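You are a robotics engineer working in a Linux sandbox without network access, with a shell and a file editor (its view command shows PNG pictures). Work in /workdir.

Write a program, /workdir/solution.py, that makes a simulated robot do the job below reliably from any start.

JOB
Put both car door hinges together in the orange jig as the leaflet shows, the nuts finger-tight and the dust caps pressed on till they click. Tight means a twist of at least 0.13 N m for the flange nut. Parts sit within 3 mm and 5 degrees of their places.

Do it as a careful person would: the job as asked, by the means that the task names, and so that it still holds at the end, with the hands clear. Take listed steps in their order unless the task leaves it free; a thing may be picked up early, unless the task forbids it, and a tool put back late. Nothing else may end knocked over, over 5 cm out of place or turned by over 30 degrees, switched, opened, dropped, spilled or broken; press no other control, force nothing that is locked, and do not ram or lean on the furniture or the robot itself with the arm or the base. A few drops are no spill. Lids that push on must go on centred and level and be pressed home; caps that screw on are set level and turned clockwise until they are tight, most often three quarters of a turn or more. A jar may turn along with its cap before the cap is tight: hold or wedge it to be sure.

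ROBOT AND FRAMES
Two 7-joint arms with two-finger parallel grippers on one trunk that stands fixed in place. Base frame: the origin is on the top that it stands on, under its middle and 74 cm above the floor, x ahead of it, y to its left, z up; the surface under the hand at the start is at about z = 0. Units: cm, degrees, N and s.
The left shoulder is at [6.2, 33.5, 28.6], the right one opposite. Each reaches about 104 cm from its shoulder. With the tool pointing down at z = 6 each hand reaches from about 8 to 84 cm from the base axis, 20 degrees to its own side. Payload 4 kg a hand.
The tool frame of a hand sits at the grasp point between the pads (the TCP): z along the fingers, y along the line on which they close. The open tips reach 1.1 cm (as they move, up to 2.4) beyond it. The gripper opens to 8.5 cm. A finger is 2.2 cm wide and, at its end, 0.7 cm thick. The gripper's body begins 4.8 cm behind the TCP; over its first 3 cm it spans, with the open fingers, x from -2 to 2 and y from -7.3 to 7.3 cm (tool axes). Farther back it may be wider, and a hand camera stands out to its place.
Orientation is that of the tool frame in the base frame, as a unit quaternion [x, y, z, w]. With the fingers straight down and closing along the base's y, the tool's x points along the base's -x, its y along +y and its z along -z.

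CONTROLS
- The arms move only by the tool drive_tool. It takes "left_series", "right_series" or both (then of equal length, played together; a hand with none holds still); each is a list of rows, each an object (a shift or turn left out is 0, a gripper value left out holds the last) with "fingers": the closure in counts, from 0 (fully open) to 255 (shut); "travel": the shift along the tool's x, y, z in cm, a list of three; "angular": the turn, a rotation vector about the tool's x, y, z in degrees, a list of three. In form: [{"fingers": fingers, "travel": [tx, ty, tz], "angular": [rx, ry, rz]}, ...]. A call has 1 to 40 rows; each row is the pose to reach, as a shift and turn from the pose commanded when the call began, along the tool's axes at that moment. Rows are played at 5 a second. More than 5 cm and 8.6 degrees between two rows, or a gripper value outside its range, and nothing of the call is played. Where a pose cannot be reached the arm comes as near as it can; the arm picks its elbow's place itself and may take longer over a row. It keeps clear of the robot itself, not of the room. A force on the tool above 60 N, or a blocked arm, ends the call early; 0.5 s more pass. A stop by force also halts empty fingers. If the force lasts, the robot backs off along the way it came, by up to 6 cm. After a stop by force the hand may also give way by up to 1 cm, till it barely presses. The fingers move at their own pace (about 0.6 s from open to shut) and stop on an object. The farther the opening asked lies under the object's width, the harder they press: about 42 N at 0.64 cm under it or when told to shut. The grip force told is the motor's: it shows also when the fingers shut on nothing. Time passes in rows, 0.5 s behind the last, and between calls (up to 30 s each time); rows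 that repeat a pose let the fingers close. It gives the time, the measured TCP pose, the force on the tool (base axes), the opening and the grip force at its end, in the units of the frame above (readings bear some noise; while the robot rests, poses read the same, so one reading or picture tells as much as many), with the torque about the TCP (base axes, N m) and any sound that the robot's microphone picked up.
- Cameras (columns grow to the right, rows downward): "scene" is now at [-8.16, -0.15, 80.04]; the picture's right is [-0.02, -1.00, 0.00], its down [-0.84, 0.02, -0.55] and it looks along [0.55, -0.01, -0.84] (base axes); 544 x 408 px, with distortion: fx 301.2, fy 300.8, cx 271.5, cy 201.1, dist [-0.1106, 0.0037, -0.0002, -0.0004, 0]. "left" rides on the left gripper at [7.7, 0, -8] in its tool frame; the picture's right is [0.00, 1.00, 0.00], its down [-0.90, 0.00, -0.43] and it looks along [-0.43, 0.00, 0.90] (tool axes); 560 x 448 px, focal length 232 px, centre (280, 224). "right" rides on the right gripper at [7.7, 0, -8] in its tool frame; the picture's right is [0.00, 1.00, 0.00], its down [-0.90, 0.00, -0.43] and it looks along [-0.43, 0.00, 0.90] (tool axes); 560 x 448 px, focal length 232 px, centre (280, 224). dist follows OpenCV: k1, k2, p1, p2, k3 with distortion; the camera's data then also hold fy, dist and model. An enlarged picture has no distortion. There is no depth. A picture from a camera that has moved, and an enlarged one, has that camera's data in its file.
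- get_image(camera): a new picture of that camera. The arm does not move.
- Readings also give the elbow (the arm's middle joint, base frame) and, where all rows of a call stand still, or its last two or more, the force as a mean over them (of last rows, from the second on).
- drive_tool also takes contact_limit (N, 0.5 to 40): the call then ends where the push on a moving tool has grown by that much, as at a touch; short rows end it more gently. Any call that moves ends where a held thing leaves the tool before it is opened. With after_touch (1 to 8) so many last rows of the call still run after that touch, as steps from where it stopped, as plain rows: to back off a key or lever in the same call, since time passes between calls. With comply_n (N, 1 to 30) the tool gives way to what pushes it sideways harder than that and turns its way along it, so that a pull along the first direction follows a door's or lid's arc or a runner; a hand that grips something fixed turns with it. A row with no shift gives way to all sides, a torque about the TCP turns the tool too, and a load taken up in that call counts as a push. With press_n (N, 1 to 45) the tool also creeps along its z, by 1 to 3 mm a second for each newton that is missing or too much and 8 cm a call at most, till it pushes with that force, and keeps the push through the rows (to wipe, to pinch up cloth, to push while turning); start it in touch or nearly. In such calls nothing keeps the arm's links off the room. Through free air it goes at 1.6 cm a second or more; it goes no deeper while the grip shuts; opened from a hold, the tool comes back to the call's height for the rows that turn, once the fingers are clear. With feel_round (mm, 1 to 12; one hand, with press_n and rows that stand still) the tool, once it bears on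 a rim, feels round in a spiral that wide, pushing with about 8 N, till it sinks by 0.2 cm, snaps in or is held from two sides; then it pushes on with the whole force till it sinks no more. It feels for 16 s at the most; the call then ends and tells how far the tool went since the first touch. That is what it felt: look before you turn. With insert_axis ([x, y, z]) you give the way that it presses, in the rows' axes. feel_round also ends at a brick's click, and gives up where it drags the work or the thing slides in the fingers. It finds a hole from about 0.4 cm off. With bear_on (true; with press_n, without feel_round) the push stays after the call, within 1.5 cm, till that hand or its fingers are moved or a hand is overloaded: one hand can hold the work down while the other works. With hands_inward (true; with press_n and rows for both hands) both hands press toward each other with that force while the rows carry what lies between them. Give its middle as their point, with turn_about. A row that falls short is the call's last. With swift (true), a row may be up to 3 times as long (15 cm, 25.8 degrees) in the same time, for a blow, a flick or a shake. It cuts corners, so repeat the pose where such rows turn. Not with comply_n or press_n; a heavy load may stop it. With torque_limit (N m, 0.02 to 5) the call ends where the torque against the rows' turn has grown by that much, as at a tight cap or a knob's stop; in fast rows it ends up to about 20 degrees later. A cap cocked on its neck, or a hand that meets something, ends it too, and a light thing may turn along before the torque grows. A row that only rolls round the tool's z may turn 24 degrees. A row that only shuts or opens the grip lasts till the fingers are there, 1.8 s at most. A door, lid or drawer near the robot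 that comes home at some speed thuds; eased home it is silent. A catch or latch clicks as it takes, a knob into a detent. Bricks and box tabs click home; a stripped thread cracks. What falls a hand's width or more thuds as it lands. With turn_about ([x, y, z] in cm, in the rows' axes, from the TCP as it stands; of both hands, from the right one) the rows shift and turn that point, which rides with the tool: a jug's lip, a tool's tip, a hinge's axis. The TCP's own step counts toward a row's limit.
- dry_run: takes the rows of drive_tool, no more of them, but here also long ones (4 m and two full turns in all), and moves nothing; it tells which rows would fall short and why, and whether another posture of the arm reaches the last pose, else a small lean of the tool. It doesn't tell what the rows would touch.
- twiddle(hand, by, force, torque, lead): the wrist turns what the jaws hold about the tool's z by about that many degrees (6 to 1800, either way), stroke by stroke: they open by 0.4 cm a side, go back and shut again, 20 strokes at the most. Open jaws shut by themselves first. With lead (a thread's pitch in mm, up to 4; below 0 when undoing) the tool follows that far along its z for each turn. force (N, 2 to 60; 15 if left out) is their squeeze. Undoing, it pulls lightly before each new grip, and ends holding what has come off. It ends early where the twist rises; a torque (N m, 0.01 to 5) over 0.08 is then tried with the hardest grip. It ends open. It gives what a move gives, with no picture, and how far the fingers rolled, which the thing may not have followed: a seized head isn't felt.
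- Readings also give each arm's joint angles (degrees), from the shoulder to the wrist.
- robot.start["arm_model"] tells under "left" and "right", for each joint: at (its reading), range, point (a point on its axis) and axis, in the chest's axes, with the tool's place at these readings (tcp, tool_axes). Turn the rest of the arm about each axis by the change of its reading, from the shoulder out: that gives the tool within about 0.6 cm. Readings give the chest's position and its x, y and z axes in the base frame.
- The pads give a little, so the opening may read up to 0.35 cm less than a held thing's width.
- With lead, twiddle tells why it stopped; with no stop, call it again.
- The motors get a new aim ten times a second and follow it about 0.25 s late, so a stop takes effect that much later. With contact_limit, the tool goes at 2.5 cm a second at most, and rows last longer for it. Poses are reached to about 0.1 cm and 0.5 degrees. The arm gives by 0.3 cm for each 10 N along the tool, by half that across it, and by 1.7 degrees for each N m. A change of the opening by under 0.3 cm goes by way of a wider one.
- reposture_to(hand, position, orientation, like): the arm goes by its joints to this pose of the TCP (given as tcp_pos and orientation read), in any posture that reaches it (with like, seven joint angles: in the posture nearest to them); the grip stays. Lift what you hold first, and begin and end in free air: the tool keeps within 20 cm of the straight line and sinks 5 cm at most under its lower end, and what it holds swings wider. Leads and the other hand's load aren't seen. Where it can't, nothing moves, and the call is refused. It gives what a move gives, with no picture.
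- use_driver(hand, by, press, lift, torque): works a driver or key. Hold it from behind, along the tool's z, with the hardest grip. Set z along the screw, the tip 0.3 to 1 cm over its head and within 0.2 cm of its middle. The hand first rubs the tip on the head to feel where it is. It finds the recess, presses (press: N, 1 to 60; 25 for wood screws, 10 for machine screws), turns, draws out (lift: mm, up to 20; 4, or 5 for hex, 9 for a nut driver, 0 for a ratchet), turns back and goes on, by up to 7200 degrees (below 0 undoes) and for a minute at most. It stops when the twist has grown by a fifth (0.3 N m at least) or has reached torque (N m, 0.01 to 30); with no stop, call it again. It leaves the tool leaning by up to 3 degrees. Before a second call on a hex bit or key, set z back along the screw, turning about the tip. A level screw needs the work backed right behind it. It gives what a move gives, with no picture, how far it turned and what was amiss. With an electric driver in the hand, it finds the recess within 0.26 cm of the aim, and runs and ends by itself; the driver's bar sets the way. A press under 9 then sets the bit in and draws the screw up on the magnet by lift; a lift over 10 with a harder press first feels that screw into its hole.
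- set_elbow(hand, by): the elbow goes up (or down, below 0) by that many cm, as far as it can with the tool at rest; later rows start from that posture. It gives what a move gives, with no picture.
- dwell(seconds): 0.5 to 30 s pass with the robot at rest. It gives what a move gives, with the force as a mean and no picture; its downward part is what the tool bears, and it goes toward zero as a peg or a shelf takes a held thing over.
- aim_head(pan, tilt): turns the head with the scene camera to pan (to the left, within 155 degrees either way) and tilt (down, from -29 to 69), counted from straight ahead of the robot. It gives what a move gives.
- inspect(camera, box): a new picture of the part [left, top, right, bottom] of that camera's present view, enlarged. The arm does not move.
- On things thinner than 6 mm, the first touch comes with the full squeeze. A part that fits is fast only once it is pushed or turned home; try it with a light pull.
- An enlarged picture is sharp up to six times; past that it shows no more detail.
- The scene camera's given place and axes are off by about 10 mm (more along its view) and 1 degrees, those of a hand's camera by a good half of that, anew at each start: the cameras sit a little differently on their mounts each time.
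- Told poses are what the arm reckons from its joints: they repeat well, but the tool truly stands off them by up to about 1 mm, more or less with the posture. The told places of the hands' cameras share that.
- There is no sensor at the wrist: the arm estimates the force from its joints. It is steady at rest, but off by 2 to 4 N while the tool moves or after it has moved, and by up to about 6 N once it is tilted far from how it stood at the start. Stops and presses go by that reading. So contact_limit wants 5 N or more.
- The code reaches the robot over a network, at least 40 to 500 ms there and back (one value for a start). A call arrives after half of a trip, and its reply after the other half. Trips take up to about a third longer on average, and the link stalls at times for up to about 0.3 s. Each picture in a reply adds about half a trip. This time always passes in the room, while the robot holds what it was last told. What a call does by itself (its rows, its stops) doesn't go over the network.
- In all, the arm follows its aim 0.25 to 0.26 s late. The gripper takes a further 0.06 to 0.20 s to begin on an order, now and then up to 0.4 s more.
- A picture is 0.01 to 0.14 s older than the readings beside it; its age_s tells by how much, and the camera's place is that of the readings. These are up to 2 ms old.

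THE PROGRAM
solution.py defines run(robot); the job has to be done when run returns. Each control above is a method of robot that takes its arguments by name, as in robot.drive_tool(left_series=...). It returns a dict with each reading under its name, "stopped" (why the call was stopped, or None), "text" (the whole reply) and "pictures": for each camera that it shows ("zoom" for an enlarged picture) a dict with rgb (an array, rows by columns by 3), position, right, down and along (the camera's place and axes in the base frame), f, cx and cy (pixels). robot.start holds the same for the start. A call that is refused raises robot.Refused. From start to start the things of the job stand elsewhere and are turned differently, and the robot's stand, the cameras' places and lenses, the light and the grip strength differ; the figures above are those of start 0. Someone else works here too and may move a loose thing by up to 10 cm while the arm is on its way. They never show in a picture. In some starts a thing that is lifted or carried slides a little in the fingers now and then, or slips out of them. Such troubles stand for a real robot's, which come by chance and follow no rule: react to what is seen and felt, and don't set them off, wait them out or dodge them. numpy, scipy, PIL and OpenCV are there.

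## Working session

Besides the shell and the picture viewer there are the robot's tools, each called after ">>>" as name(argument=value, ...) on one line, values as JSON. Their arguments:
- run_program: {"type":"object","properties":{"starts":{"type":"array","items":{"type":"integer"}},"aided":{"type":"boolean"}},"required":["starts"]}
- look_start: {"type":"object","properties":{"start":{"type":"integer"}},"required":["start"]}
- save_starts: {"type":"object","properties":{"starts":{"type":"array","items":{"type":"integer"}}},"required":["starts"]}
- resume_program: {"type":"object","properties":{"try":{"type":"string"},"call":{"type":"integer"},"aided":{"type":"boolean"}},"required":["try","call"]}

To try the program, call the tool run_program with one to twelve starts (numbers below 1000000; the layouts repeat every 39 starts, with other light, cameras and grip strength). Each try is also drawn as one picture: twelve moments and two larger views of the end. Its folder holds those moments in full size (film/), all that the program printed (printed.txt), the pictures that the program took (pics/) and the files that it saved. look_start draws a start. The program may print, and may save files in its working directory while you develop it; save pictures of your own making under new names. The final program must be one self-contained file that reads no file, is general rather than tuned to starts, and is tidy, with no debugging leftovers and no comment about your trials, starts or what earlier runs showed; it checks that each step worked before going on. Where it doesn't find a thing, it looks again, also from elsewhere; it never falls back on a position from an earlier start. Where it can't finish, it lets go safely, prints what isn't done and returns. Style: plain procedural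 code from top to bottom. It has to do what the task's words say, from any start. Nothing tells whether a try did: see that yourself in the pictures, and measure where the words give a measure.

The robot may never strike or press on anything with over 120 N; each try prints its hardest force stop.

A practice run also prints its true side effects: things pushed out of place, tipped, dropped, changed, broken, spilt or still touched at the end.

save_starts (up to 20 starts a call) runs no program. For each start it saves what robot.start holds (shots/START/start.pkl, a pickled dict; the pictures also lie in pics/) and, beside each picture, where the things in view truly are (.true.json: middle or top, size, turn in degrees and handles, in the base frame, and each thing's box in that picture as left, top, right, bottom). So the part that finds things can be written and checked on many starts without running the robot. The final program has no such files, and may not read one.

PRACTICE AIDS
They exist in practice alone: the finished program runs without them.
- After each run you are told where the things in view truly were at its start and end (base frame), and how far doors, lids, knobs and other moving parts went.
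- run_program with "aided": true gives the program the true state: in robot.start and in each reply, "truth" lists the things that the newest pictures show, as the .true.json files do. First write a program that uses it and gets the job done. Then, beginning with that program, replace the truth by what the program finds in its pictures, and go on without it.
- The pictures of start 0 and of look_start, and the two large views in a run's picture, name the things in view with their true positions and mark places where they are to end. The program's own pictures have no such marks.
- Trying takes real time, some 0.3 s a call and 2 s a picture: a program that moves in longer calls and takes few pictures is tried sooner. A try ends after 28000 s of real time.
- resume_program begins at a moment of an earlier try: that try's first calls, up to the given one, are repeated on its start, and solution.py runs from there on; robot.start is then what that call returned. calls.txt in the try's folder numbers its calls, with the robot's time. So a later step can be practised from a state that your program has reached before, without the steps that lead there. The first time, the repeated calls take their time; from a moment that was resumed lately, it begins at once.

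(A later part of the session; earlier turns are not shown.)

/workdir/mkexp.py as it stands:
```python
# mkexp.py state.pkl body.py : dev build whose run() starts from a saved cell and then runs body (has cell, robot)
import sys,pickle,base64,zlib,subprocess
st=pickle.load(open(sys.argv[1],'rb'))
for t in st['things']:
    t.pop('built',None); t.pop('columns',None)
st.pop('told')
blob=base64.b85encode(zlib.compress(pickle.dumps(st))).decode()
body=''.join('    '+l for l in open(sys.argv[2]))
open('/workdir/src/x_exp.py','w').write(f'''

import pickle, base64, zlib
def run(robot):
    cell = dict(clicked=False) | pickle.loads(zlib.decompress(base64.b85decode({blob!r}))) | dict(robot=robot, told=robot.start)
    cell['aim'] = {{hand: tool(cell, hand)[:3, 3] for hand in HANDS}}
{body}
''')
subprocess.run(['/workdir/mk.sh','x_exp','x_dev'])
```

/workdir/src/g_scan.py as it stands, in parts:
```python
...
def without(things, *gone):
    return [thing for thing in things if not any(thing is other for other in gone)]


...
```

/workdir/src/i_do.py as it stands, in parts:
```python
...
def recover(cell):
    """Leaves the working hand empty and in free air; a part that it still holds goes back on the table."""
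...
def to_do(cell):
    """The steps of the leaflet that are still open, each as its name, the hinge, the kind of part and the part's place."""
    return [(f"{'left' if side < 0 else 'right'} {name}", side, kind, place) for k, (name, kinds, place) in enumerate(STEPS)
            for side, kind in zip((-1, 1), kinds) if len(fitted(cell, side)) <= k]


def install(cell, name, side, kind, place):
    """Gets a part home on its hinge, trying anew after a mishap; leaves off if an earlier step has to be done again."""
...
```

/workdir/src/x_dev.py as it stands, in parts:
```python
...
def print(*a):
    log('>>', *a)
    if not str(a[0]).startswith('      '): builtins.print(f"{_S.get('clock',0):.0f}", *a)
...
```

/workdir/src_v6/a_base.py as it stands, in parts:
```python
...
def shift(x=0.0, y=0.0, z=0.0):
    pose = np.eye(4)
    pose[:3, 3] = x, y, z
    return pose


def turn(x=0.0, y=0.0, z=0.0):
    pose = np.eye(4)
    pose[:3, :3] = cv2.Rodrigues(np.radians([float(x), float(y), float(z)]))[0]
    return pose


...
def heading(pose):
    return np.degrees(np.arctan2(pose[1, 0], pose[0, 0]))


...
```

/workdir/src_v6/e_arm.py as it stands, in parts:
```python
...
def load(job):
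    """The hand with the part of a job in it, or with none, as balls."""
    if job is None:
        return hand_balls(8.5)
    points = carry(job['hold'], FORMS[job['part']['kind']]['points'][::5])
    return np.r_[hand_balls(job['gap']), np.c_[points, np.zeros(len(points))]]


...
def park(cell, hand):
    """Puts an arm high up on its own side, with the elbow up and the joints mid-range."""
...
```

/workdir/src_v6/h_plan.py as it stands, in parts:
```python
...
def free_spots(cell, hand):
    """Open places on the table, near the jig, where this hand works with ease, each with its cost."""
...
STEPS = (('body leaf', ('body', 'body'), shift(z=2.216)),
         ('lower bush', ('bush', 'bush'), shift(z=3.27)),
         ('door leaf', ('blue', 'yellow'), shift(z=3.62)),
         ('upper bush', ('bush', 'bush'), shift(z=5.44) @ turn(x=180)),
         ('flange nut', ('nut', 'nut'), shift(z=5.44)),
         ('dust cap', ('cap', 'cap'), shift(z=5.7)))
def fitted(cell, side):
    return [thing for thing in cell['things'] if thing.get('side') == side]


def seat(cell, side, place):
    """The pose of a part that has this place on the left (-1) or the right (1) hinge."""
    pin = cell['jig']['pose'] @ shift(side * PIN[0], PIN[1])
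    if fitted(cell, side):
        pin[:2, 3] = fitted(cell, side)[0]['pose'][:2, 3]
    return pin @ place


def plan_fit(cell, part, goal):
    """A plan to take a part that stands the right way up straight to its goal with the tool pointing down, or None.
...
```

```bash
cd /workdir; cat src/h_plan.py src/x_dev.py src/x_exp.py | cut -c1-260; cat lg.sh chk.sh
```

```text
# ---------------------------------------------------------------- choosing grasps

HOVER = 8.0
SPINS = np.arange(0, 360, 15)
X, Y, Z = np.eye(3)
# A point between the two faces, their lowest and highest z, the lines to close along (None: any square to z), the width,
# how far the tips should go beyond the point, and a penalty.
PINCHES = dict(
    body=[((x, 2.47, 2.9), (0, 3.6), [Y], 0.58, 0.75, abs(x) / 4) for x in (0, -1.9, 1.9)] +
         [((x, 2.47, 1.2), (0, 3.6), [Y], 0.58, 0.5, 5) for x in (-2.7, 2.7)] +
         [((x, 2.47, 1.82), (1.8, 1.8), [Z], 3.64, 0.75, 4) for x in (0, -2.3, 2.3)] +
         [((0, 2.47, 2.9), (0.2, 3.4), [X], 6.32, 0.75, 3), ((0, 2.47, 1.5), (0.2, 3.4), [X], 6.32, 0.3, 5),
          ((0, 0, 2.7), (1.1, 3.2), None, 1.18, 0.75, 6), ((0, -0.2, 0.52), (0.1, 0.95), [X], 2.9, 0.75, 6)],
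    bush=[((0, 0, 0.78), (0.4, 0.97), None, 1.58, 0.3, 0), ((0, 0, 0.18), (0.07, 0.33), None, 2.38, 0.35, 1)],
    nut=[((0, 0, 0.72), (0.21, 1.02), [carry(turn(z=angle), X) for angle in (30, 90, 150)], 1.7, 0.2, 0),
         ((0, 0, 0.72), (0.21, 1.02), None, 1.96, 0.2, 4), ((0, 0, 0.1), (0.02, 0.19), None, 2.06, 0.5, 3)],
    cap=[((0, 0, 0.8), (0, 1.28), None, 2.49, 0.3, 0)],
    **{kind: [((4.07 * s, y, 3.2), (0, 4), [X], 0.6, 0.9, abs(y + 1.4) / 2) for y in (-1.4, -3.3)] +
             [((4.07 * s, y, z), (0, 4), [X], 0.6, 0.5, 5) for y, z in ((0.2, 3.2), (-3.9, 1.2))] +
             [((4.07 * s, -1.89, z), (0.2, 3.8), [Y], 5.32, 0.75, 8 - 1.5 * z) for z in (3.2, 1.6)] +
             [((4.07 * s, y, 2.02), (2, 2), [Z], 4.04, 0.75, 4) for y in (-1.89, -3.7, -0.1)] +
             [((0, 0, 0.9), (0, 1.47), [carry(turn(z=-19 * s), Y)], 2.89, 0.5, 8), ((0, 0, 0.74), (0.7, 0.7), [Z], 1.47, 0.9, 5)]
       for kind, s in (('blue', -1), ('yellow', 1))})


def grasps(part, tilts):
    """Ways to pinch a part with the tool tilted about the closing line: the tool's poses, the widths and the costs.

    The pads have to overlap the faces well, or they slip off as they squeeze."""
    pose, found = part['pose'], []
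    level = np.degrees(np.arctan2(pose[2, 0], -pose[2, 1])) if aslant(pose) else 0
    for centre, span, lines, width, depth, penalty in PINCHES[part['kind']]:
        faces = carry(pose, [(*centre[:2], z) for z in np.linspace(*span, 7)])
        variants = [(tilt, aside, back) for tilt in tilts for aside in ((0, -0.4, 0.4, -0.8, 0.8) if any(tilts) else (0,))
                    for back in np.arange(-0.2, depth + 0.11, 0.1 if depth < 0.6 else 0.2)]
        local = np.array([turn(y=tilt) @ shift(aside, 0, depth - back - fingertip(width)) for tilt, aside, back in variants])
        costs = np.array([penalty + abs(aside) + 4 * abs(back) for _, aside, back in variants])
        lines = np.array(lines or [carry(turn(z=level + spin), X) for spin in SPINS[:12]])
        for across in np.r_[lines, -lines] @ pose[:3, :3].T:
            if abs(across[2]) < (0.75 if aslant(pose) else 0.2):
                frame = shift(*carry(pose, centre))
                down = across * across[2] - Z
                frame[:3, :3] = np.c_[np.cross(across, down / norm(down)), across, down / norm(down)]
                poses = frame @ local
                seen = (faces - poses[:, None, :3, 3]) @ poses[:, :3, :3]
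                overlap = np.minimum(fingertip(width) - seen[..., 2], 1.1 - np.abs(seen[..., 0])).max(1)
                firm = overlap > 0.32
                found.append((poses[firm], np.full(firm.sum(), width), (costs + 120 * np.maximum(0, 0.48 - overlap) ** 2)[firm]))
    return [np.concatenate(column) for column in zip(*found)] if found else (np.zeros((0, 4, 4)), np.zeros(0), np.zeros(0))


def slant_cost(cosines):
    slants = np.degrees(np.arccos(np.clip(cosines, -1, 1)))
    return np.where(slants > 71, np.inf, (slants / 25) ** 2)


def reach_cost(hand, poses, start):
    """What it costs to work at these tool poses and above them, coming from start."""
    return 2 * np.maximum(strain(hand, poses), strain(hand, shift(z=HOVER) @ poses)) \
        + np.abs(posture(hand, poses) - posture(hand, start[None])).max(1) / 90


def squeeze_cost(hand, poses, width, gap, things):
    """What it costs that the hand, open or shut, comes close to things at these poses; infinite where it touches them."""
    costs = np.full(len(poses), np.inf)
    clear = room(hand, poses, np.r_[hand_balls(gap), hand_balls(round(width + 0.12, 2))], things, 0.1) > 0.03
    if clear.any():
        costs[clear] = 25 * (0.4 - room(hand, shift(z=0.5) @ poses[clear], hand_balls(gap), things, 0.4))
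    return costs


def best_place(cell, job, goals, things, limit=np.inf):
    """The cost and the tool pose of the best way to hold the pinched part at one of the goals (poses, costs)."""
    places = goals[0] @ inv(job['hold'])
    able = np.flatnonzero((np.abs(places[:, 2, 1]) < (0.2 if job['part']['kind'] in ROUND else 0.75)) & (places[:, 2, 2] < -0.32))
    if len(able):
        costs = goals[1][able] + reach_cost(job['hand'], places[able], job['grasp'])
        first = [k for k in np.argsort(costs)[:30] if costs[k] < limit]
        if first:
            costs = costs[first] + squeeze_cost(job['hand'], places[able[first]], job['width'], job['gap'], things)
            return costs.min(), places[able[first[costs.argmin()]]]
    return np.inf, None


def plan(cell, part, goals, tilts=(0,), hands=None, ghosts=()):
    """The cheapest way to pinch a part and to hold it at one of the goals (poses, costs), or None."""
    poses, widths, costs = grasps(part, tilts)
    if not len(poses) or not len(goals[0]):
        return None
    ups = np.unique(goals[0][:, 2, :3].round(3), axis=0) @ part['pose'][:3, :3].T
    costs = costs + slant_cost(-poses[:, 2, 2]) + slant_cost((-poses[:, :3, 2] @ ups.T).max(1))
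    things, options = [*cell['things'], *ghosts], []
    for width in np.unique(widths):
        edges = [(x, side * (width / 2 + 0.1), fingertip(width), 0) for x in np.linspace(-1.1, 1.1, 7) for side in (-1, 1)]
        sketch = np.r_[edges, hand_balls(round(width + 0.55, 2))[::11]]
        costs[widths == width] += np.where(clearance(poses[widths == width], sketch, things, 0.1) > 0.03, 0, np.inf)
    for hand in hands or cell['hands']:
        totals = costs + reach_cost(hand, poses, tool(cell, hand)) + 1.5 * (hand != cell['working'])
        for other, pose in cell['failed']:
            alike = (poses[:, :3, :3] * pose[:3, :3]).sum(1) > 0.95
            totals += (other == hand) * (norm(poses[:, :3, 3] - pose[:3, 3]) < 2) * (alike @ [0, 2, 3] + 1)
        options += [(totals[k], hand, k) for k in np.flatnonzero(np.isfinite(totals))]
    best = dict(cost=np.inf)
    for cost, hand, k in sorted(options)[:3000]:
        if cost + goals[1].min() >= best['cost'] - 1:
            break
        job = dict(hand=hand, part=part, grasp=poses[k], width=widths[k], hold=inv(poses[k]) @ part['pose'])
        if carry(job['hold'], FORMS[part['kind']]['hull'])[:, 2].min() < -4.2:
            continue
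        squeeze, job['gap'] = min((squeeze_cost(hand, poses[k:k + 1], widths[k], gap, things)[0], gap)
                                  for gap in np.round(widths[k] + np.array([0.9, 0.55]), 2))
        if cost + squeeze < best['cost'] and \
                room(hand, np.array([above(poses[k], height) for height in (1.2, 2.4, 4.5)]), hand_balls(job['gap']), things, 0.1).min() > 0.03:
            more, job['place'] = best_place(cell, job, goals, without(things, part), best['cost'] - cost - squeeze)
            best = min(best, job | dict(cost=cost + squeeze + more), key=lambda job: job['cost'])
    return best if 'hand' in best else None


def free_spots(cell, hand):
    """Open places on the table, near the jig, where this hand works with ease, each with its cost."""
    grid = np.stack(np.meshgrid(np.arange(-42.0, 43, 2), np.arange(-26.0, 27, 2), 0), -1).reshape(-1, 3)
    spots = carry(cell['jig']['pose'], grid[(grid[:, :2] > cell['table'][0] + 10).all(1)])
    clear = np.full(len(spots), 11.0)
    for _, _, planes in columns(cell['things']):
        clear = np.minimum(clear, (spots @ planes[:, :3].T + planes[:, 3]).max(1))
    for spot in cell['unexplained']:
        clear = np.minimum(clear, norm(spots - spot) - 2)
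    strains = {other: strain(other, np.array([shift(*spot + (0, 0, 5)) @ turn(z=np.degrees(np.arctan2(*(spot - shoulder(other))[1::-1]))) @ DOWN
                                              for spot in spots])) for other in cell['hands']}
    costs = np.where(clear > 5, 0.8 * (11 - clear), np.inf) + 0.08 * norm(spots - cell['jig']['pose'][:3, 3]) \
        + 2 * strains[hand] + np.minimum(np.max(list(strains.values()), axis=0), 3)
    chosen = []
    while len(chosen) < 10 and np.isfinite(costs.min()):
        chosen.append((spots[costs.argmin()], costs.min()))
        costs[norm(spots - chosen[-1][0]) < 9] = np.inf
    return chosen


def resting_places(cell, hand, kind, stance, up):
    """Goals (poses, costs) for setting a part down in the open in one of the turns of a stance.

    If its axis up then lies level or points down, it is headed so that a hand can come at it from that side."""
    centred = [way @ shift(*-middle(kind, np.eye(4))) for way in stance]
    resting = [shift(z=-carry(way, FORMS[kind]['hull'])[:, 2].min()) @ way for way in centred]
    axis, goals = stance[0][:3, :3] @ up, []
    halfway = turn(z=np.degrees(np.arctan2(axis[1], axis[0]))) @ turn(y=min(45, np.degrees(np.arccos(np.clip(axis[2], -1, 1))) / 2))
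    for spot, cost in free_spots(cell, hand):
        for yaw in range(0, 360, 30):
            frame = shift(*spot) @ turn(z=yaw)
            nexts = np.array([frame @ halfway @ shift(z=3) @ turn(z=half) @ DOWN for half in (0, 180)])
            later = min(20, *(2 * strain(other, nexts).min() for other in cell['hands'])) if axis[2] < 0.4 else 0
            goals += [(shift(z=drop) @ frame @ way, cost + later + 5 * drop + lean(way) / 8) for drop in (0, 0.3, 0.6, 0.9, 1.2) for way in resting]
    return np.array([pose for pose, _ in goals]).reshape(-1, 4, 4), np.array([cost for _, cost in goals])


def attitudes(kind):
    """The turns, but for the heading, in which a leaf rests on the table."""
    pieces = [ConvexHull(corners) for corners in FORMS[kind]['corners']]
    weight = np.average([piece.points.mean(0) for piece in pieces], axis=0, weights=[piece.volume for piece in pieces])
    hull, downs = ConvexHull(FORMS[kind]['hull']), [np.array([0, 0, -1.0])]
    for face, plane in zip(hull.simplices, hull.equations):
        shares = np.linalg.solve(np.r_[np.c_[hull.points[face].T, plane[:3]], [[1, 1, 1, 0]]], [*weight, 1])[:3]
        if shares.min() > 0 and max(down @ plane[:3] for down in downs) < 0.97:
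            downs.append(plane[:3])
    return [turn(*Rotation.align_vectors([(0, 0, -1)], [down])[0].as_rotvec(degrees=True)) for down in downs]


def plan_hop(cell, part, up):
    """A plan to set the part down in the open with its axis up nearer to upright, or at least no farther from it; or None.

    Where the hand cannot turn the part all the way, it lets go of it leaning, so that it tips the rest."""
    kind, now = part['kind'], part['pose'][2, :3]
    if kind in ROUND:
        leans = (0, 30, *dict(bush=(45, 60, 70), nut=(45, 90), cap=(90,))[kind], 180) if up[2] > 0 else (180, 135, 110, 100, 90, 0)
        stances = [[turn(x=tilt) @ turn(z=spin) for spin in (SPINS if tilt % 180 else [0])] for tilt in leans]
    else:
        stances = [[attitude] for attitude in sorted(attitudes(kind), key=lean)]
        stances[0] += [turn(x=30) @ turn(z=spin) for spin in SPINS[::2]]
    for stance in stances:
        if stance[0][2, :3] @ up > now @ up - 0.3 and max(way[2, :3] @ now for way in stance) > -0.55:
            jobs = []
            for hand in cell['hands']:
                poses, costs = resting_places(cell, hand, kind, stance, up)
                unturned = aslant(part['pose']) & ((poses[:, :3, :3] * part['pose'][:3, :3]).sum((1, 2)) > 2.4)
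                jobs.append(plan(cell, part, (poses, costs + 10 * unturned), range(-70, 71, 10), [hand]))
            if any(jobs):
                return min(filter(None, jobs), key=lambda job: job['cost'])
    return None


def shoves(part, others):
    """Ways to slide a part with the shut fingertips, from behind or bearing on its top: where they start, their way, and the cost."""
    points, centre = carry(part['pose'], FORMS[part['kind']]['points'][::3]), middle(part['kind'], part['pose'])
    low, top = points[:, 2].min(), points[:, 2].max()
    lengths = np.arange(0, 5.1, 0.5)
    for angle in range(0, 360, 15):
        way = carry(turn(z=angle), X)
        passing = gaps(points + 0.25 * Z + lengths[:, None, None] * way, np.zeros(len(points)), others, 0)
        for length in lengths[np.minimum.accumulate(passing) > passing[0] - 0.1][4::3]:
            around = np.array([[(x, y, low + 0.5)] for radius in (2.5, 4, 6) for x, y in circle(radius, *(centre + length * way)[:2])])
            cost = 40 * (gaps(around, [0], others, 0.1) < 0).mean() - length / 2
            yield points[points[:, 2] > top - 0.1].mean(0) - 0.3 * Z, length * way, cost + 6
            rear = centre - ((centre - points) @ way).max() * way
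            for back in (0.8, 1.3, 2):
                for height in np.linspace(low + 0.4, top - 0.35, 3):
                    yield np.r_[(rear - back * way)[:2], height], (back + length - 0.7) * way, cost + height - low + 0.3 * back


def plan_shove(cell, part):
    """The hand and the tool poses (drawn back, at the part, past it, drawn back) for the best of the shoves, if there is one."""
    others = [dict(kind=thing['kind'], pose=thing['pose'], bare=True) for thing in without(cell['things'], part)]
    turns, balls, options = leanings((20, 40, 55), heading(cell['jig']['pose'])), hand_balls(0), []
    corners = np.array([(x, y, fingertip(0)) for x in (-1.1, 1.1) for y in (-0.7, 0.7)]) @ turns[:, :3, :3].transpose(0, 2, 1)
    turns[:, :3, 3] = [-four[four[:, 2] < four[:, 2].min() + 0.05].mean(0) for four in corners]
    eases = {hand: slant_cost(-turns[:, 2, 2]) + 2 * strain(hand, shift(*part['pose'][:3, 3]) @ turns) for hand in cell['hands']}
    for spot, way, cost in shoves(part, others):
        beside = [part] if gaps(spot[None, None], [0], [part], 1)[0] > 0.1 else []
        clear = clearance(shift(*spot) @ turns, balls[::23], others + beside, 0.1) > 0.05
        cost += 5 * sum(norm(pose[:3, 3] - spot - way - fingertip(0) * Z) < 2 for _, pose in cell['failed'])
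        options += [(cost + ease[k], hand, k, *spot, *way, bool(beside)) for hand, ease in eases.items() for k in np.flatnonzero(clear & np.isfinite(ease))]
    for _, hand, k, *numbers, beside in sorted(options)[:6000]:
        start = shift(*numbers[:3]) @ turns[k]
        path = np.array([start @ shift(z=-7), start, shift(*numbers[3:]) @ start, shift(*numbers[3:]) @ start @ shift(z=-7)])
        if room(hand, start[None], balls, others + [part] * beside, 0.1)[0] > 0.05 and np.isfinite(strain(hand, path)).all() \
                and room(hand, np.array(steps_along(path[0], path[1:], 0.7, 9)), balls, others, 0.1).min() > 0.05 \
                and room(hand, path[[0, 3]], hand_balls(8.5), cell['things']).min() > 0.5:
            return hand, path
    return None, None


# ---------------------------------------------------------------- where the parts belong

PIN = 4.955, 3.363
PITCH = 1.5
# For each step of the leaflet: its name, the kinds for the left and the right hinge, and the part's place over the pin's axis.
STEPS = (('body leaf', ('body', 'body'), shift(z=2.216)),
         ('lower bush', ('bush', 'bush'), shift(z=3.27)),
         ('door leaf', ('blue', 'yellow'), shift(z=3.62)),
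         ('upper bush', ('bush', 'bush'), shift(z=5.44) @ turn(x=180)),
         ('flange nut', ('nut', 'nut'), shift(z=5.44)),
         ('dust cap', ('cap', 'cap'), shift(z=5.7)))


def fitted(cell, side):
    return [thing for thing in cell['things'] if thing.get('side') == side]


def seat(cell, side, place):
    """The pose of a part that has this place on the left (-1) or the right (1) hinge."""
    pin = cell['jig']['pose'] @ shift(side * PIN[0], PIN[1])
    if fitted(cell, side):
        pin[:2, 3] = fitted(cell, side)[0]['pose'][:2, 3]
    return pin @ place


def plan_fit(cell, part, goal):
    """A plan to take a part that stands the right way up straight to its goal with the tool pointing down, or None.

    An upper bush is let go just above its seat, since the fingers that hold its flange meet the door leaf first."""
    if part['pose'][2, 2] * goal[2, 2] < 0.995:
        return None
    poses = np.array([shift(z=0.25 * (goal[2, 2] < 0)) @ goal @ turn(z=spin) for spin in (SPINS if part['kind'] in ROUND else [0])])
    job = plan(cell, part, (poses, np.zeros(len(poses))))
    return job and job | dict(direct=True)


# ======== development wrapper
import pickle, time, os, builtins, traceback
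cv2.setNumThreads(1)
_LOG = None; _T0 = time.time(); _V = []; _S = {}
def log(*a):
    global _LOG
    _LOG = _LOG or open('log.txt', 'w')
    builtins.print(f"{time.time()-_T0:4.0f} {_S.get('clock',0):5.1f}", *a, file=_LOG, flush=True)
def print(*a):
    log('>>', *a)
    if not str(a[0]).startswith('      '): builtins.print(f"{_S.get('clock',0):.0f}", *a)
def _r(x, n=2): return np.round(np.asarray(x, float), n).tolist()
def _pose(P): return f"{_r(P[:3,3])} h{heading(P):.0f} l{lean(P):.0f}"
def _state(cell): return {k: v for k, v in cell.items() if k != 'robot'} | dict(told={k: x for k, x in cell['told'].items() if k not in ('pictures',)})
def _wrap(name, after=None, before=None):
    f = globals()[name]
    def g(*a, **k):
        if before: before(*a, **k)
        r = f(*a, **k)
        if after: after(r, *a, **k)
        return r
    globals()[name] = g
def _snapped(view, cell, hand, point, span):
    n = len(_V); _V.append(1)
    strip = lambda t: {k: x for k, x in t.items() if k in ('kind', 'pose', 'side')}
    held = cell['held'] and (cell['held'] | dict(part=strip(cell['held']['part'])))
    pickle.dump(dict(view={k: view[k] for k in ('rgb', 'pose', 'told', 'f', 'centre', 'hand')}, told={k: x for k, x in cell['told'].items() if k not in ('pictures', 'truth', 'text')},
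                     things=[strip(t) for t in cell['things']], held=held, tone=cell['tone'], table=cell['table'], truth=_S.get('truth'), hands=cell.get('hands'),
                     caller=traceback.extract_stack()[-3].name), open(f'v{n:03d}.pkl', 'wb'))
    log(f'VIEW {n} call {_S["n"]}', traceback.extract_stack()[-3].name, hand, span)
_wrap('snap', _snapped)
_wrap('scan', lambda r, cell, view: log('  scan:', ' '.join(f"{t['kind']}{t.get('share',0):.2f}" for t in loose(cell)), 'odd', _r(cell['unexplained'], 0)))
def _job(r, cell, part, *a):
    if r: log('  plan', part['kind'], _pose(part['pose']), r['hand'], f"cost {r['cost']:.1f} w{r['width']} g{r['gap']} tilt {180-lean(r['grasp']):.0f}/{180-lean(r['place']):.0f}", 'direct' in r)
_wrap('plan_fit', _job); _wrap('plan_hop', _job)
def _held0(cell, view): _S['hold'] = cell['held']['hold']; _S['trim'] = cell['trim'][view['hand']]
def _held1(r, cell, view):
    a, b = _S['hold'], cell['held']['hold']; k = cell['held']['part']['kind']; log('  held', 'NOFIT' if a is b else '', _r(middle(k, b) - middle(k, a)), _r(rotvec(b @ inv(a)), 1), 'trim', _r((inv(_S['trim']) @ cell['trim'][view['hand']])[0, 3]))
_wrap('sight_held', _held1, _held0)
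def _pin(r, cell, view, side, *a):
    if fitted(cell, side): q = inv(cell['jig']['pose'] @ shift(side * PIN[0], PIN[1])) @ fitted(cell, side)[0]['pose']; log('  pin', _r(q[:2, 3]), round(heading(q), 1))
_wrap('sight_pin', _pin)
_wrap('lower', lambda r, cell, hand, pose, *a: log('  lower ->', round(r, 2), _r((tool(cell, hand) - pose)[:2, 3])))
_wrap('sight_fitted', lambda p, cell, view, kind, goal: log('  fitted', kind, None if p is None else f"{_r((inv(goal) @ p)[:3, 3])} lean {lean(inv(goal) @ p):.1f} s {support(view, FORMS[kind], p, screens(cell['things'], goal[:3, 3]))[0]:.2f}"))
def _inst(cell, name, side, kind, place):
    log('INSTALL', kind, side, 'call', _S['n']); pickle.dump(_state(cell), open(f"cell{_S['n']:04d}.pkl", 'wb'))
_wrap('install', None, _inst)
def _studied(r, cell, views, kind, spot):
    tr = [(t['centre'], t['tilt']) for t in _S.get('truth') or [] if dict(body='body', blue='blue', yellow='yellow', bush='bush', nut='nut', cap='cap')[kind] in t['name'] and norm(np.subtract(t['centre'], spot)[:2]) < 9]
    log('  studied', kind, _r(spot, 1), 'none' if 'pose' not in r else f"{_r(middle(kind, r['pose']))} l{lean(r['pose']):.0f} s {r['share']:.2f} e {r['evidence']:.2f}", 'truth', tr)
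_wrap('tumbled', _studied)
_wrap('plan_shove', lambda r, cell, part: log('  plan shove', part['kind'], _pose(part['pose']), r[0], r[0] and f"tilt {180-lean(r[1][1]):.0f} tip {_r(carry(r[1][1], (0, 0, fingertip(0))), 1)} way {_r((r[1][2]-r[1][1])[:3, 3], 1)}"))
_wrap('take_apart', None, lambda cell, side: log('TAKE APART', side, 'call', _S['n']))
_run = run
def run(robot):
    _S['n'] = 0
    class R:
        start = robot.start; Refused = robot.Refused
        def __getattr__(s, n):
            def f(**k):
                _S['n'] += 1
                r = getattr(robot, n)(**k)
                if 'truth' in r and n in ('inspect', 'get_image'): _S['truth'] = r['truth']
                if n == 'dry_run':
                    if 'fall short' in r['text']: log('   dry', r['text'][:300])
                elif 'left_tcp_pos' in r and n != 'aim_head':
                    _S['clock'] = r['clock']
                    h = k.get('hand') or ('left' if 'left_series' in k else 'right')
                    opt = {a: b for a, b in k.items() if not a.endswith('series') and a not in ('hand', 'position', 'orientation', 'like')}
                    extra = [l for l in r['text'].split('\n') if 'joints allow' not in l and not l.startswith(('left_', 'right_', 'chest', 'head pan', 'clock', 'truth', 'stopped')) and l.strip()]
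                    log(f"{n[:5]} {h[0]} {len(k.get(h+'_series',[]))}", opt or '', r[h + '_tcp_pos'], 'F', _r(r[h + '_force'], 0), 'g', r[h + '_finger_gap'], 'J', [round(x) for x in r[h + '_joint angles']],
                        'STOP ' + r['stopped'].split('; the commanded')[0] if r['stopped'] else '', ' | '.join(extra)[:400])
                return r
            return f
    try: _run(R())
    except Exception:
        print(traceback.format_exc()[-1500:])
    builtins.print('end', _S.get('clock'), f'real {time.time()-_T0:.0f}')


def run(robot):
    cell = new_cell(robot)
    for view in set_up(cell):
        scan(cell, view)
    search(cell, STOCK, cell['jig']['pose'][:3, 3], 45)
    part = min((b for b in loose(cell, 'bush') if lean(b['pose']) > 90), key=lambda b: norm(b['pose'][:3, 3] - cell['jig']['pose'][:3, 3]))
    for want in (0, 180, 0, 180):
        goal = seat(cell, 1, STEPS[1 if want == 0 else 3][2])
        for k in range(3):
            try:
                job = pick_up(cell, part, goal)
                print('picked', job['shut'], 'release lean', round(lean(job['place'] @ job['hold'])))
                set_down(cell, job['place'])
                part = cell['things'][-1]
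                point = middle('bush', part['pose'])
                part, _ = look_again(cell, aim_at(cell, point, 20, [job['hand']]), part)
                print('want', want, 'got', round(lean(part['pose'])), 'moved', round(norm(middle('bush', part['pose']) - point), 1),
                      [(t['centre'], t['tilt']) for t in _S.get('truth', []) if 'bush' in t['name'] and norm(t['centre'] - point) < 5])
                if abs(lean(part['pose']) - want) < 5:
                    break
            except RuntimeError as mishap:
                print('mishap', mishap)
                recover(cell)
                if missing(cell, 'bush'):
                    search(cell, ['bush'], cell['lost']['bush'], 12)
                part = min(loose(cell, 'bush'), key=lambda b: norm(b['pose'][:3, 3] - part['pose'][:3, 3]) + 20 * (b['pose'][2, 3] > 1.3))
        else:
            break
    park(cell, cell['working'])
#!/bin/bash
grep -n "INSTALL\|>>\|plan \|held \|fitted\|lower ->\|studied\|STOP\|dry" runs/$1*/log.txt | sed 's/J \[[^]]*\]//' | cut -c1-${2:-170}
#!/bin/bash
for d in runs/$1*; do echo "$d twist $(grep -c 'rose to the torque' $d/log.txt) snap $(grep -c 'heard: snap' $d/log.txt) thud $(grep -c 'thud' $d/log.txt) crack $(grep -c crack $d/log.txt) leant $(grep -c leant $d/log.txt) fitted $(grep 'fitted' $d/log.txt | grep -vc None) study $(grep -c studied $d/log.txt) meet $(grep -c 'would meet' $d/log.txt)"; done
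```

```bash
cd /workdir; ls runs/030_start339/ | grep cell; ./lg.sh 030_start339 200 | sed -n 40,130p; python3 - <<'E'
import pickle,numpy as np
for n in (478,666):
    c=pickle.load(open(f'runs/030_start339/cell{n:04d}.pkl','rb'))
    print(n,c['working'],c['held'] and c['held']['part']['kind'],c['lost'],len(c['failed']))
    for t in c['things']: print('  ',t['kind'],t.get('side'),np.round(t['pose'][:3,3],1),[k for k in t if k not in('kind','pose','built','columns')])
E
```

```text
cell0038.pkl
cell0058.pkl
cell0246.pkl
cell0283.pkl
cell0349.pkl
cell0398.pkl
cell0422.pkl
cell0456.pkl
cell0478.pkl
cell0666.pkl
173: 577 364.7   plan body [17.01, -38.77, 0.04] h-110 l0 right cost 10.8 w0.58 g1.48 tilt 50/50 False
174: 579 364.7    dry right hand would fall short: row 23, 24, 25, 26, 27 (row 23: joint 1 at its end (1 is at the shoulder); short by 2.2 cm and 6.0 degrees; another posture of the arm reaches the la
175: 580 364.7   plan body [17.01, -38.77, 0.04] h-110 l0 right cost 15.1 w1.18 g2.08 tilt 30/30 False
181: 594 373.8   plan body [17.06, -38.75, 0.04] h-110 l0 right cost 14.6 w1.18 g2.08 tilt 30/30 False
182: 597 373.8    dry right hand would fall short: row 18, 19, 20, 21, 22, 23 (row 18: joint 1 at its end (1 is at the shoulder); short by 1.4 cm and 1.0 degrees; another posture of the arm reaches th
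183: 601 373.8   plan body [17.06, -38.75, 0.04] h-110 l0 right cost 15.3 w6.32 g7.22 tilt 30/30 False
184: 603 373.8    dry right hand would fall short: row 19, 20, 21, 22, 23 (row 19: joint 1 at its end (1 is at the shoulder); short by 4.2 cm and 2.0 degrees; another posture of the arm reaches the la
185: 605 373.8   plan shove body [17.06, -38.75, 0.04] h-110 l0 right tilt 40 tip [18.9, -34.7, 1.2] way [-1.1, -1.8, 0.0]
190: 618 397.5 >> Trying anew: there was no way to grasp the body.
192: 621 399.4   plan body [16.21, -40.16, 0.04] h-110 l0 right cost 12.1 w6.32 g7.22 tilt 30/30 False
205: 684 424.7   studied body [17.7, -39.4, 2.2] [17.68, -39.41, 2.24] l0 s 0.59 e 0.27 truth []
206: 685 424.7   plan body [17.1, -39.1, 0.03] h-118 l0 right cost 15.7 w0.58 g1.48 tilt 40/40 False
212: 711 456.4   plan body [17.18, -39.09, 0.03] h-118 l0 right cost 15.0 w0.58 g1.48 tilt 40/40 False
213: 713 456.4    dry right hand would fall short: row 22, 23, 24 (row 22: joint 1, 7 at its end (1 is at the shoulder); short by 2.9 cm and 1.0 degrees; another posture of the arm reaches the last po
214: 715 456.4   plan body [17.18, -39.09, 0.03] h-118 l0 right cost 16.4 w0.58 g1.48 tilt 40/40 False
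215: 718 456.4    dry right hand would fall short: row 21, 22, 23, 24 (row 21: joint 1 at its end (1 is at the shoulder); short by 3.9 cm and 2.0 degrees; another posture of the arm reaches the last p
216: 721 456.4   plan body [17.18, -39.09, 0.03] h-118 l0 right cost 16.7 w0.58 g1.48 tilt 40/40 False
223: 738 472.7   plan body [17.1, -39.05, 0.03] h-118 l0 right cost 15.7 w0.58 g1.48 tilt 40/40 False
224: 741 472.7    dry right hand would fall short: row 20, 21, 22, 23, 24, 25 (row 20: joint 1 at its end (1 is at the shoulder); short by 2.9 cm and 6.0 degrees; another posture of the arm reaches th
225: 744 472.7   plan body [17.1, -39.05, 0.03] h-118 l0 right cost 17.2 w1.18 g2.08 tilt 30/30 False
231: 759 484.8   plan body [17.13, -39.09, 0.03] h-118 l0 right cost 16.6 w1.18 g2.08 tilt 30/30 False
232: 762 484.8    dry right hand would fall short: row 18, 19, 20, 21, 22, 23 (row 18: joint 1 at its end (1 is at the shoulder); short by 4.4 cm and 2.0 degrees; another posture of the arm reaches th
233: 764 484.8   plan body [17.13, -39.09, 0.03] h-118 l0 right cost 18.4 w6.32 g7.22 tilt 50/50 False
239: 776 495.2   plan body [17.1, -39.08, 0.03] h-118 l0 right cost 18.2 w6.32 g7.22 tilt 50/50 False
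240: 780 495.2    dry right hand would fall short: row 21, 22, 23 (row 21: joint 1 at its end (1 is at the shoulder); short by 4.6 cm and 3.0 degrees; another posture of the arm reaches the last pose)
241: 782 495.2   plan shove body [17.1, -39.08, 0.03] h-118 l0 right tilt 40 tip [19.1, -43.1, 1.0] way [-1.1, 4.0, 0.0]
246: 799 518.1 >> Trying anew: there was no way to grasp the body.
248: 803 520.1   plan body [16.26, -35.95, 0.03] h-118 l0 right cost 9.8 w0.58 g1.48 tilt 40/40 False
260: 856 547.7   studied body [16.3, -37.0, 2.2] [16.27, -37.09, 2.14] l0 s 0.61 e 0.31 truth []
261: 858 547.7   plan body [15.76, -36.68, -0.08] h-129 l0 right cost 15.0 w0.58 g1.48 tilt 40/40 False
267: 885 579.5   plan body [15.72, -36.76, -0.08] h-129 l0 right cost 14.1 w0.58 g1.48 tilt 40/40 False
270: 891 589.5   lower -> -0.01 [0.0, 0.03]
275: 911 602.4   lower -> 0.2 [-0.01, 0.01]
278: 916 606.0   plan body [38.0, 22.44, 0.0] h120 l0 right cost 4.4 w0.58 g1.48 tilt 0/0 True
284: 923 609.1   plan body [38.04, 22.43, 0.0] h121 l0 right cost 3.8 w0.58 g1.48 tilt 0/0 True
287: 928 617.2   lower -> 0.02 [-0.0, -0.01]
292: 945 626.2   held  [0.03, -0.01, 0.02] [0.0, -0.0, 0.2] trim 0.03
296: 953 632.0   lower -> 0.14 [0.04, -0.01]
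301: 960 638.2   fitted body [0.02, 0.07, 0.0] lean 0.1 s 0.73
302: 960 638.2 INSTALL bush -1 call 246
303: 962 638.2   plan bush [19.14, 25.46, 1.55] h-100 l0 left cost 12.2 w1.58 g2.48 tilt 30/30 False
311: 982 656.3   plan bush [18.99, 25.15, 1.55] h-100 l0 left cost 10.2 w1.58 g2.48 tilt 30/30 False
314: 989 666.4   lower -> 0.03 [0.03, -0.07]
319:1002 676.2   lower -> 0.05 [-0.02, 0.06]
322:1005 678.9   plan bush [37.42, 22.11, 0.0] h-150 l0 left cost 2.0 w1.58 g2.48 tilt 0/0 True
328:1011 681.7   plan bush [37.39, 22.16, 0.0] h0 l0 left cost 1.6 w1.58 g2.48 tilt 0/0 True
331:1018 690.2   lower -> -0.02 [0.05, 0.09]
336:1031 697.0   held  [-0.1, -0.0, 0.02] [0.0, -0.0, 0.0] trim -0.13
341:1042 703.7   lower -> 0.08 [0.0, -0.02]
347:1050 708.6   fitted bush [0.03, -0.0, -0.02] lean 0.1 s 0.72
348:1050 708.6 INSTALL bush 1 call 283
349:1050 708.6   plan bush [25.58, -24.6, 1.55] h-68 l0 left cost 1.4 w1.58 g2.48 tilt 0/0 True
355:1062 713.0   plan bush [25.85, -24.55, 1.55] h-68 l0 left cost 0.9 w1.58 g2.48 tilt 0/0 True
358:1069 722.8   lower -> -0.03 [0.08, -0.02]
361:1078 728.8 drive l 9  [28.86, -4.84, 11.8] F [-0.0, -0.0, 0.0] g 0.0  STOP stopped in row 9 (left hand): the held thing left the tool 
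362:1078 728.8 >> Trying anew: stopped in row 9 (left hand): the held thing left the tool; the commanded pose is now the measured one.
368:1086 733.5   fitted bush None
383:1146 765.6   studied bush [28.9, -9.6, 2.2] [28.97, -9.6, 2.35] l55 s 0.53 e 0.22 truth []
384:1148 765.6   plan bush [28.96, -9.17, 2.06] h-93 l55 left cost 16.2 w1.58 g2.48 tilt 20/35 False
390:1173 784.5   plan bush [28.91, -9.23, 2.06] h-93 l55 left cost 16.0 w1.58 g2.48 tilt 20/35 False
393:1182 800.0   lower -> -0.01 [-0.02, -0.01]
398:1198 812.0   lower -> 0.17 [0.03, 0.05]
401:1201 814.6   plan bush [39.41, 2.11, 0.0] h-120 l0 left cost 0.7 w1.58 g2.48 tilt 0/0 True
407:1209 817.7   plan bush [39.37, 2.03, 0.0] h-0 l0 left cost 0.3 w1.58 g2.48 tilt 0/0 True
410:1216 826.7   lower -> -0.07 [0.01, -0.0]
415:1225 832.1   held  [-0.04, -0.0, 0.02] [0.0, 0.0, 0.0] trim -0.03
420:1233 839.1   lower -> 0.05 [0.04, -0.04]
426:1240 843.6   fitted bush [0.03, 0.03, -0.01] lean 0.2 s 0.72
427:1240 843.6 INSTALL blue -1 call 349
428:1241 843.6   plan blue [15.51, 37.18, -0.0] h99 l0 left cost 9.3 w0.6 g1.5 tilt 30/30 False
441:1297 871.2   studied blue [17.3, 36.2, 2.0] [17.27, 36.21, 1.97] l0 s 0.47 e 0.17 truth []
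442:1298 871.2   plan blue [15.51, 37.4, -0.05] h99 l0 left cost 8.8 w0.6 g1.5 tilt 30/30 False
448:1322 900.3   plan blue [15.48, 37.43, -0.05] h99 l0 left cost 8.3 w0.6 g1.5 tilt 30/30 False
451:1329 909.0   lower -> 0.03 [-0.02, -0.02]
456:1346 919.9   lower -> 0.07 [0.02, -0.02]
459:1349 922.6   plan blue [13.33, 2.62, 0.0] h120 l0 left cost 3.9 w0.6 g1.5 tilt 0/0 True
465:1356 925.4   plan blue [13.42, 2.66, -0.0] h120 l0 left cost 3.4 w0.6 g1.5 tilt 0/0 True
468:1363 934.4   lower -> -0.01 [0.03, -0.02]
474:1383 945.6   held  [-0.04, -0.0, 0.02] [0.1, -0.0, 0.1] trim 0.01
478:1393 952.2 drive l 15 {'contact_limit': 8} [27.51, 9.11, 8.36] F [-0.0, 1.0, -1.0] g 0.59  STOP stopped in row 14 (left hand): the force on the tool changed by as much as was asked 
479:1393 952.2   lower -> 0.17 [0.08, 0.05]
485:1398 956.9   fitted blue [0.0, 0.04, 0.03] lean 0.3 s 0.75
486:1398 956.9 INSTALL yellow 1 call 398
487:1398 956.9   plan yellow [45.32, -38.65, 0.0] h-82 l0 right cost 2.9 w0.6 g1.5 tilt 0/0 True
496:1413 972.5   plan yellow [45.21, -38.78, -0.0] h-82 l0 right cost 0.9 w0.6 g1.5 tilt 0/0 True
499:1418 980.4   lower -> -0.03 [0.0, -0.05]
504:1430 987.5   held  [-0.05, 0.0, 0.03] [-0.1, -0.1, 0.0] trim 0.03
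509:1440 994.4   lower -> 0.09 [0.03, 0.04]
515:1448 999.0   fitted yellow [-0.02, 0.02, -0.02] lean 0.1 s 0.67
516:1448 999.0 INSTALL bush -1 call 422
517:1450 999.0   plan bush [18.14, 20.07, 2.58] h-99 l180 right cost 31.2 w2.38 g3.28 tilt 10/10 False
478 left None {'body': array([28.76172662, -4.83882799,  2.216     ]), 'bush': array([28.85328941, -5.06510145,  5.44      ]), 'blue': array([28.86187345,  4.99435099,  3.62      ]), 'yellow': array([28.89919206, -5.05960446,  3.62      ])} 17
   post None [0. 0. 0.] []
   base None [ 6. 33.  0.] []
   base None [  6. -33.   0.] []
   jig None [25.4  0.1  0. ] []
   wall None [78.3  0.1  0. ] []
   leaflet None [55.4 -6.9  0. ] []
   cap None [43.2 36.2 -0. ] ['share', 'evidence']
   nut None [41.6 31.3 -0. ] ['share', 'evidence']
   body -1 [28.8  5.   2.2] ['side']
   body 1 [28.9 -5.   2.2] ['side']
   bush -1 [28.8  5.   3.3] ['side']
   bush 1 [28.9 -5.1  3.3] ['side']
   blue -1 [28.9  5.   3.6] ['side']
   yellow 1 [28.9 -5.   3.6] ['side']
   board None [21.  22.1  0. ] ['share', 'evidence']
   cap None [19.2 -5.6  0. ] ['share', 'evidence']
   bush -1 [28.8  5.1  5.4] ['side']
   nut None [ 11.7 -25.   -0. ] ['share', 'evidence']
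   board None [ 29.3 -26.1   0. ] ['share', 'evidence']
   bush 1 [28.9 -5.1  5.4] ['side']
666 left None {'body': array([28.76172662, -4.83882799,  2.216     ]), 'bush': array([28.85328941, -5.06510145,  5.44      ]), 'blue': array([28.86187345,  4.99435099,  3.62      ]), 'yellow': array([28.89919206, -5.05960446,  3.62      ]), 'nut': array([28.9168757 ,  4.96698562,  5.44      ])} 17
   post None [0. 0. 0.] []
   base None [ 6. 33.  0.] []
   base None [  6. -33.   0.] []
   jig None [25.4  0.1  0. ] []
   wall None [78.3  0.1  0. ] []
   leaflet None [55.4 -6.9  0. ] []
   body -1 [28.9  5.   2.2] ['side']
   body 1 [28.9 -5.   2.2] ['side']
   bush -1 [28.9  5.   3.3] ['side']
   bush 1 [28.9 -5.1  3.3] ['side']
   blue -1 [28.9  5.   3.6] ['side']
   yellow 1 [28.9 -5.   3.6] ['side']
   bush -1 [28.9  5.1  5.4] ['side']
   bush 1 [28.9 -5.1  5.4] ['side']
   cap None [43.3 36.4 -0. ] ['share', 'evidence']
   board None [ 29.3 -25.8   0. ] ['share', 'evidence']
   cap None [19.4 -5.4  0. ] ['share', 'evidence']
   board None [21.  21.9  0. ] ['share', 'evidence']
   nut -1 [28.9  5.   5.4] ['side']
```

```bash
cd /workdir; export OMP_NUM_THREADS=1 OPENBLAS_NUM_THREADS=1; cat > /tmp/body_ta.py <<'E'
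cell['jobs'] = {}
for side in (-1, 1):
    for k, thing in enumerate(fitted(cell, side)):
        if k >= 2:
            name, kinds, place = STEPS[k]
            things = cell['things']
            cell['things'] = without(things, *fitted(cell, side)[k:])
            spot, goal = free_spots(cell, 'left')[0][0], seat(cell, side, place)
            pose = shift(*spot) @ shift(z=1.03 * (k == 3)) @ turn(z=heading(goal)) @ turn(x=180 * (k == 3))
            job = plan_fit(cell, dict(kind=thing['kind'], pose=pose), goal)
            job['shut'], job['first hold'], job['tight'] = job['width'], job['hold'], True
            thing['job'], cell['things'] = job, things
            cell['jobs'][f"{'left' if side < 0 else 'right'} {name}"] = job
try:
    for _ in range(28):
        if to_do(cell):
            install(cell, *to_do(cell)[0])
except (RuntimeError, robot.Refused) as mishap:
    print(f'Stopped: {mishap}.')
    recover(cell)
park(cell, cell['working'])
print('Not done: ' + ', '.join(name for name, *_ in to_do(cell)) if to_do(cell) else 'Both hinges are together.')
E
python3 mkexp.py runs/030_start339/cell0666.pkl /tmp/body_ta.py; sed -n 660,670p runs/030_start339/calls.txt | cut -c1-160; ./lg.sh 030_start339 200 | sed -n 130,200p
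```

```text
2124 solution.py
660 1653.0 s drive_tool
661 1666.4 s twiddle
662 1667.9 s drive_tool
663 1669.1 s drive_tool
664 1669.4 s dry_run
665 1671.4 s drive_tool
666 1671.7 s inspect
667 1672.8 s dry_run
668 1675.3 s drive_tool
669 1675.7 s inspect
670 1677.3 s dry_run
517:1450 999.0   plan bush [18.14, 20.07, 2.58] h-99 l180 right cost 31.2 w2.38 g3.28 tilt 10/10 False
523:1465 1005.7   plan bush [18.02, 19.97, 2.58] h-100 l180 right cost 30.9 w2.38 g3.28 tilt 10/10 False
526:1474 1017.4   lower -> 0.07 [0.01, 0.05]
531:1488 1026.5   lower -> 0.1 [-0.03, 0.01]
534:1492 1029.2   plan bush [15.41, 2.13, 1.03] h-90 l180 right cost 1.6 w2.38 g3.28 tilt 0/0 True
540:1507 1032.4   plan bush [15.42, 2.13, 1.03] h-0 l180 right cost 1.6 w2.38 g3.28 tilt 0/0 True
543:1513 1045.7   lower -> -0.03 [-0.0, 0.01]
548:1525 1051.2   held  [-0.04, 0.0, 0.02] [-0.0, -0.1, -0.0] trim 0.0
553:1537 1057.6   lower -> 0.24 [-0.02, -0.01]
559:1548 1062.9   fitted bush [-0.01, 0.0, 0.01] lean 0.1 s 0.80
560:1548 1062.9 INSTALL bush 1 call 456
561:1548 1062.9   plan bush [27.89, -29.51, 2.58] h-68 l180 left cost 4.1 w2.38 g3.28 tilt 0/0 True
568:1565 1074.9   plan bush [27.9, -29.61, 2.58] h-68 l180 left cost 2.0 w2.38 g3.28 tilt 0/0 True
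571:1571 1084.0   lower -> -0.01 [0.04, 0.01]
576:1580 1090.1   held  [-0.0, 0.0, 0.02] [-0.0, 0.2, -0.0] trim -0.0
581:1589 1096.4   lower -> 0.18 [0.02, -0.01]
587:1596 1101.4   fitted bush [0.02, -0.03, 0.01] lean 0.0 s 0.81
588:1596 1101.4 INSTALL nut -1 call 478
589:1596 1101.4   plan nut [41.61, 31.27, -0.0] h30 l0 left cost 1.4 w1.7 g2.6 tilt 0/0 True
595:1606 1106.2   plan nut [41.71, 31.14, 0.0] h32 l0 left cost 0.9 w1.7 g2.6 tilt 0/0 True
598:1614 1115.2   lower -> -0.01 [0.01, -0.01]
601:1622 1121.2 drive l 13  [28.78, 4.99, 11.82] F [1.0, 1.0, 1.0] g 0.0  STOP stopped in row 12 (left hand): the held thing left the tool 
602:1622 1121.2 >> Trying anew: stopped in row 12 (left hand): the held thing left the tool; the commanded pose is now the measured one.
608:1629 1125.8   fitted nut None
668:1786 1261.0   plan nut [11.19, -25.06, 0.0] h30 l0 right cost 11.2 w1.7 g2.6 tilt 40/40 False
675:1807 1272.5   plan nut [11.37, -24.92, 0.0] h30 l0 right cost 10.1 w1.7 g2.6 tilt 40/40 False
678:1819 1285.0   lower -> 0.02 [0.04, 0.0]
682:1840 1297.5 drive r 16 {'contact_limit': 6} [37.85, 23.49, 3.31] F [-1.0, -1.0, 2.0] g 1.68  STOP stopped in row 15 (right hand): the force on the tool changed by as much as was asked 
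683:1840 1297.5   lower -> 0.4 [0.03, 0.07]
746:2013 1430.4   plan nut [37.78, 24.6, -0.0] h-1 l0 left cost 1.9 w1.7 g2.6 tilt 0/0 True
752:2023 1435.7   plan nut [37.61, 24.22, 0.0] h0 l0 left cost 1.3 w1.7 g2.6 tilt 0/0 True
755:2032 1444.6   lower -> 0.06 [-0.02, 0.01]
760:2045 1451.0   held  [-0.05, -0.0, 0.02] [0.0, -0.0, 0.0] trim 0.03
765:2055 1456.9   lower -> 0.14 [-0.01, 0.03]
768:2398 1639.6 twidd l 0 {'by': 1800, 'force': 15, 'torque': 0.2, 'lead': 1.5} [28.86, 5.13, 8.93] F [1.0, -0.0, 1.0] g 0.0  STOP the grip shut on nothing fingers rolled: 360.0 | strokes: 3
774:2406 1644.9   fitted nut [0.0, -0.0, 0.0] lean 0.2 s 0.59
777:2410 1651.7   lower -> 0.05 [-0.02, -0.02]
779:2436 1666.4 twidd l 0 {'by': 1800, 'force': 15, 'torque': 0.2, 'lead': 1.5} [28.83, 4.93, 8.43] F [-1.0, 1.0, 2.0] g 2.9  STOP the twist at the wrist rose to the torque asked for fingers rolled: 3
785:2443 1671.4   fitted nut [0.01, -0.0, 0.01] lean 0.1 s 0.61
786:2443 1671.4 INSTALL nut 1 call 666
830:2573 1763.6   studied nut [24.4, -22.2, 0.0] [25.68, -24.61, 1.77] l180 s 0.37 e -0.10 truth []
862:2682 1847.0   studied nut [28.4, 7.1, 0.0] none truth []
869:2725 1875.4   studied nut [28.4, -6.9, 0.0] [25.87, -2.33, 2.61] l69 s 0.41 e -0.05 truth []
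876:2760 1902.3   studied nut [28.4, 0.1, 0.0] [25.67, -2.02, 1.77] l115 s 0.41 e -0.05 truth []
877:2760 1902.3 >> Trying anew: no nut was found.
899:2823 1955.8   plan nut [25.93, -24.65, 0.77] h-1 l0 left cost 6.9 w1.96 g2.86 tilt 0/0 True
912:2867 1978.5   studied nut [25.9, -24.7, 1.3] [25.91, -24.69, 1.99] l0 s 0.33 e -0.13 truth []
913:2867 1978.5 >> Trying anew: the nut is not where it was.
917:2886 1997.9   plan nut [19.29, -5.72, 0.0] h1 l0 left cost 0.8 w1.7 g2.6 tilt 0/0 True
929:2928 2016.0   studied nut [19.3, -5.7, 0.5] [23.41, -9.26, 1.56] l118 s 0.26 e -0.40 truth []
930:2928 2016.0 >> Trying anew: the nut is not where it was.
940:2964 2045.8   plan nut [26.51, -1.69, 2.22] h29 l0 left cost 0.7 w1.7 g2.6 tilt 0/0 True
952:3002 2062.9   studied nut [26.5, -1.7, 2.7] [25.69, -2.33, 2.42] l89 s 0.42 e -0.02 truth []
953:3002 2062.9 >> Trying anew: the nut is not where it was.
963:3033 2089.9   plan nut [19.22, -5.26, 0.0] h44 l0 left cost 0.8 w1.7 g2.6 tilt 0/0 True
976:3077 2115.4   studied nut [19.2, -5.3, 0.5] none truth []
977:3077 2115.4 >> Trying anew: the nut is not where it was.
1047:3282 2277.6   studied nut [28.4, 7.1, 0.0] [30.05, 8.14, 4.07] l180 s 0.72 e 0.29 truth []
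1059:3347 2317.5   studied nut [30.0, 8.1, 4.1] [30.06, 8.15, 4.04] l180 s 0.71 e 0.30 truth []
1071:3392 2345.4   studied nut [30.1, 8.1, 4.0] [30.04, 8.14, 4.03] l180 s 0.72 e 0.32 truth []
1083:3441 2374.1   studied nut [30.0, 8.1, 4.0] none truth []
1084:3441 2374.1 >> Trying anew: the nut is not where it was.
1126:3559 2470.7   plan nut [19.29, -5.12, -0.0] h30 l0 left cost 0.6 w1.7 g2.6 tilt 0/0 True
1138:3599 2489.3   studied nut [19.3, -5.1, 0.5] none truth []
1139:3599 2489.3 >> Trying anew: the nut is not where it was.
1206:3793 2646.8   studied nut [28.4, 7.1, 0.0] [30.08, 8.1, 4.01] l180 s 0.75 e 0.32 truth []
1218:3859 2689.7   studied nut [30.1, 8.1, 4.0] [30.04, 8.14, 4.03] l180 s 0.69 e 0.28 truth []
1230:3921 2722.9   studied nut [30.0, 8.1, 4.0] [30.01, 8.11, 4.03] l180 s 0.68 e 0.25 truth []
1242:3987 2761.7   studied nut [30.0, 8.1, 4.0] none truth []
1243:3987 2761.7 >> Trying anew: the nut is not where it was.
1264:4053 2818.8   plan nut [19.12, -5.37, -0.0] h-0 l0 left cost 0.7 w1.7 g2.6 tilt 0/0 True
```

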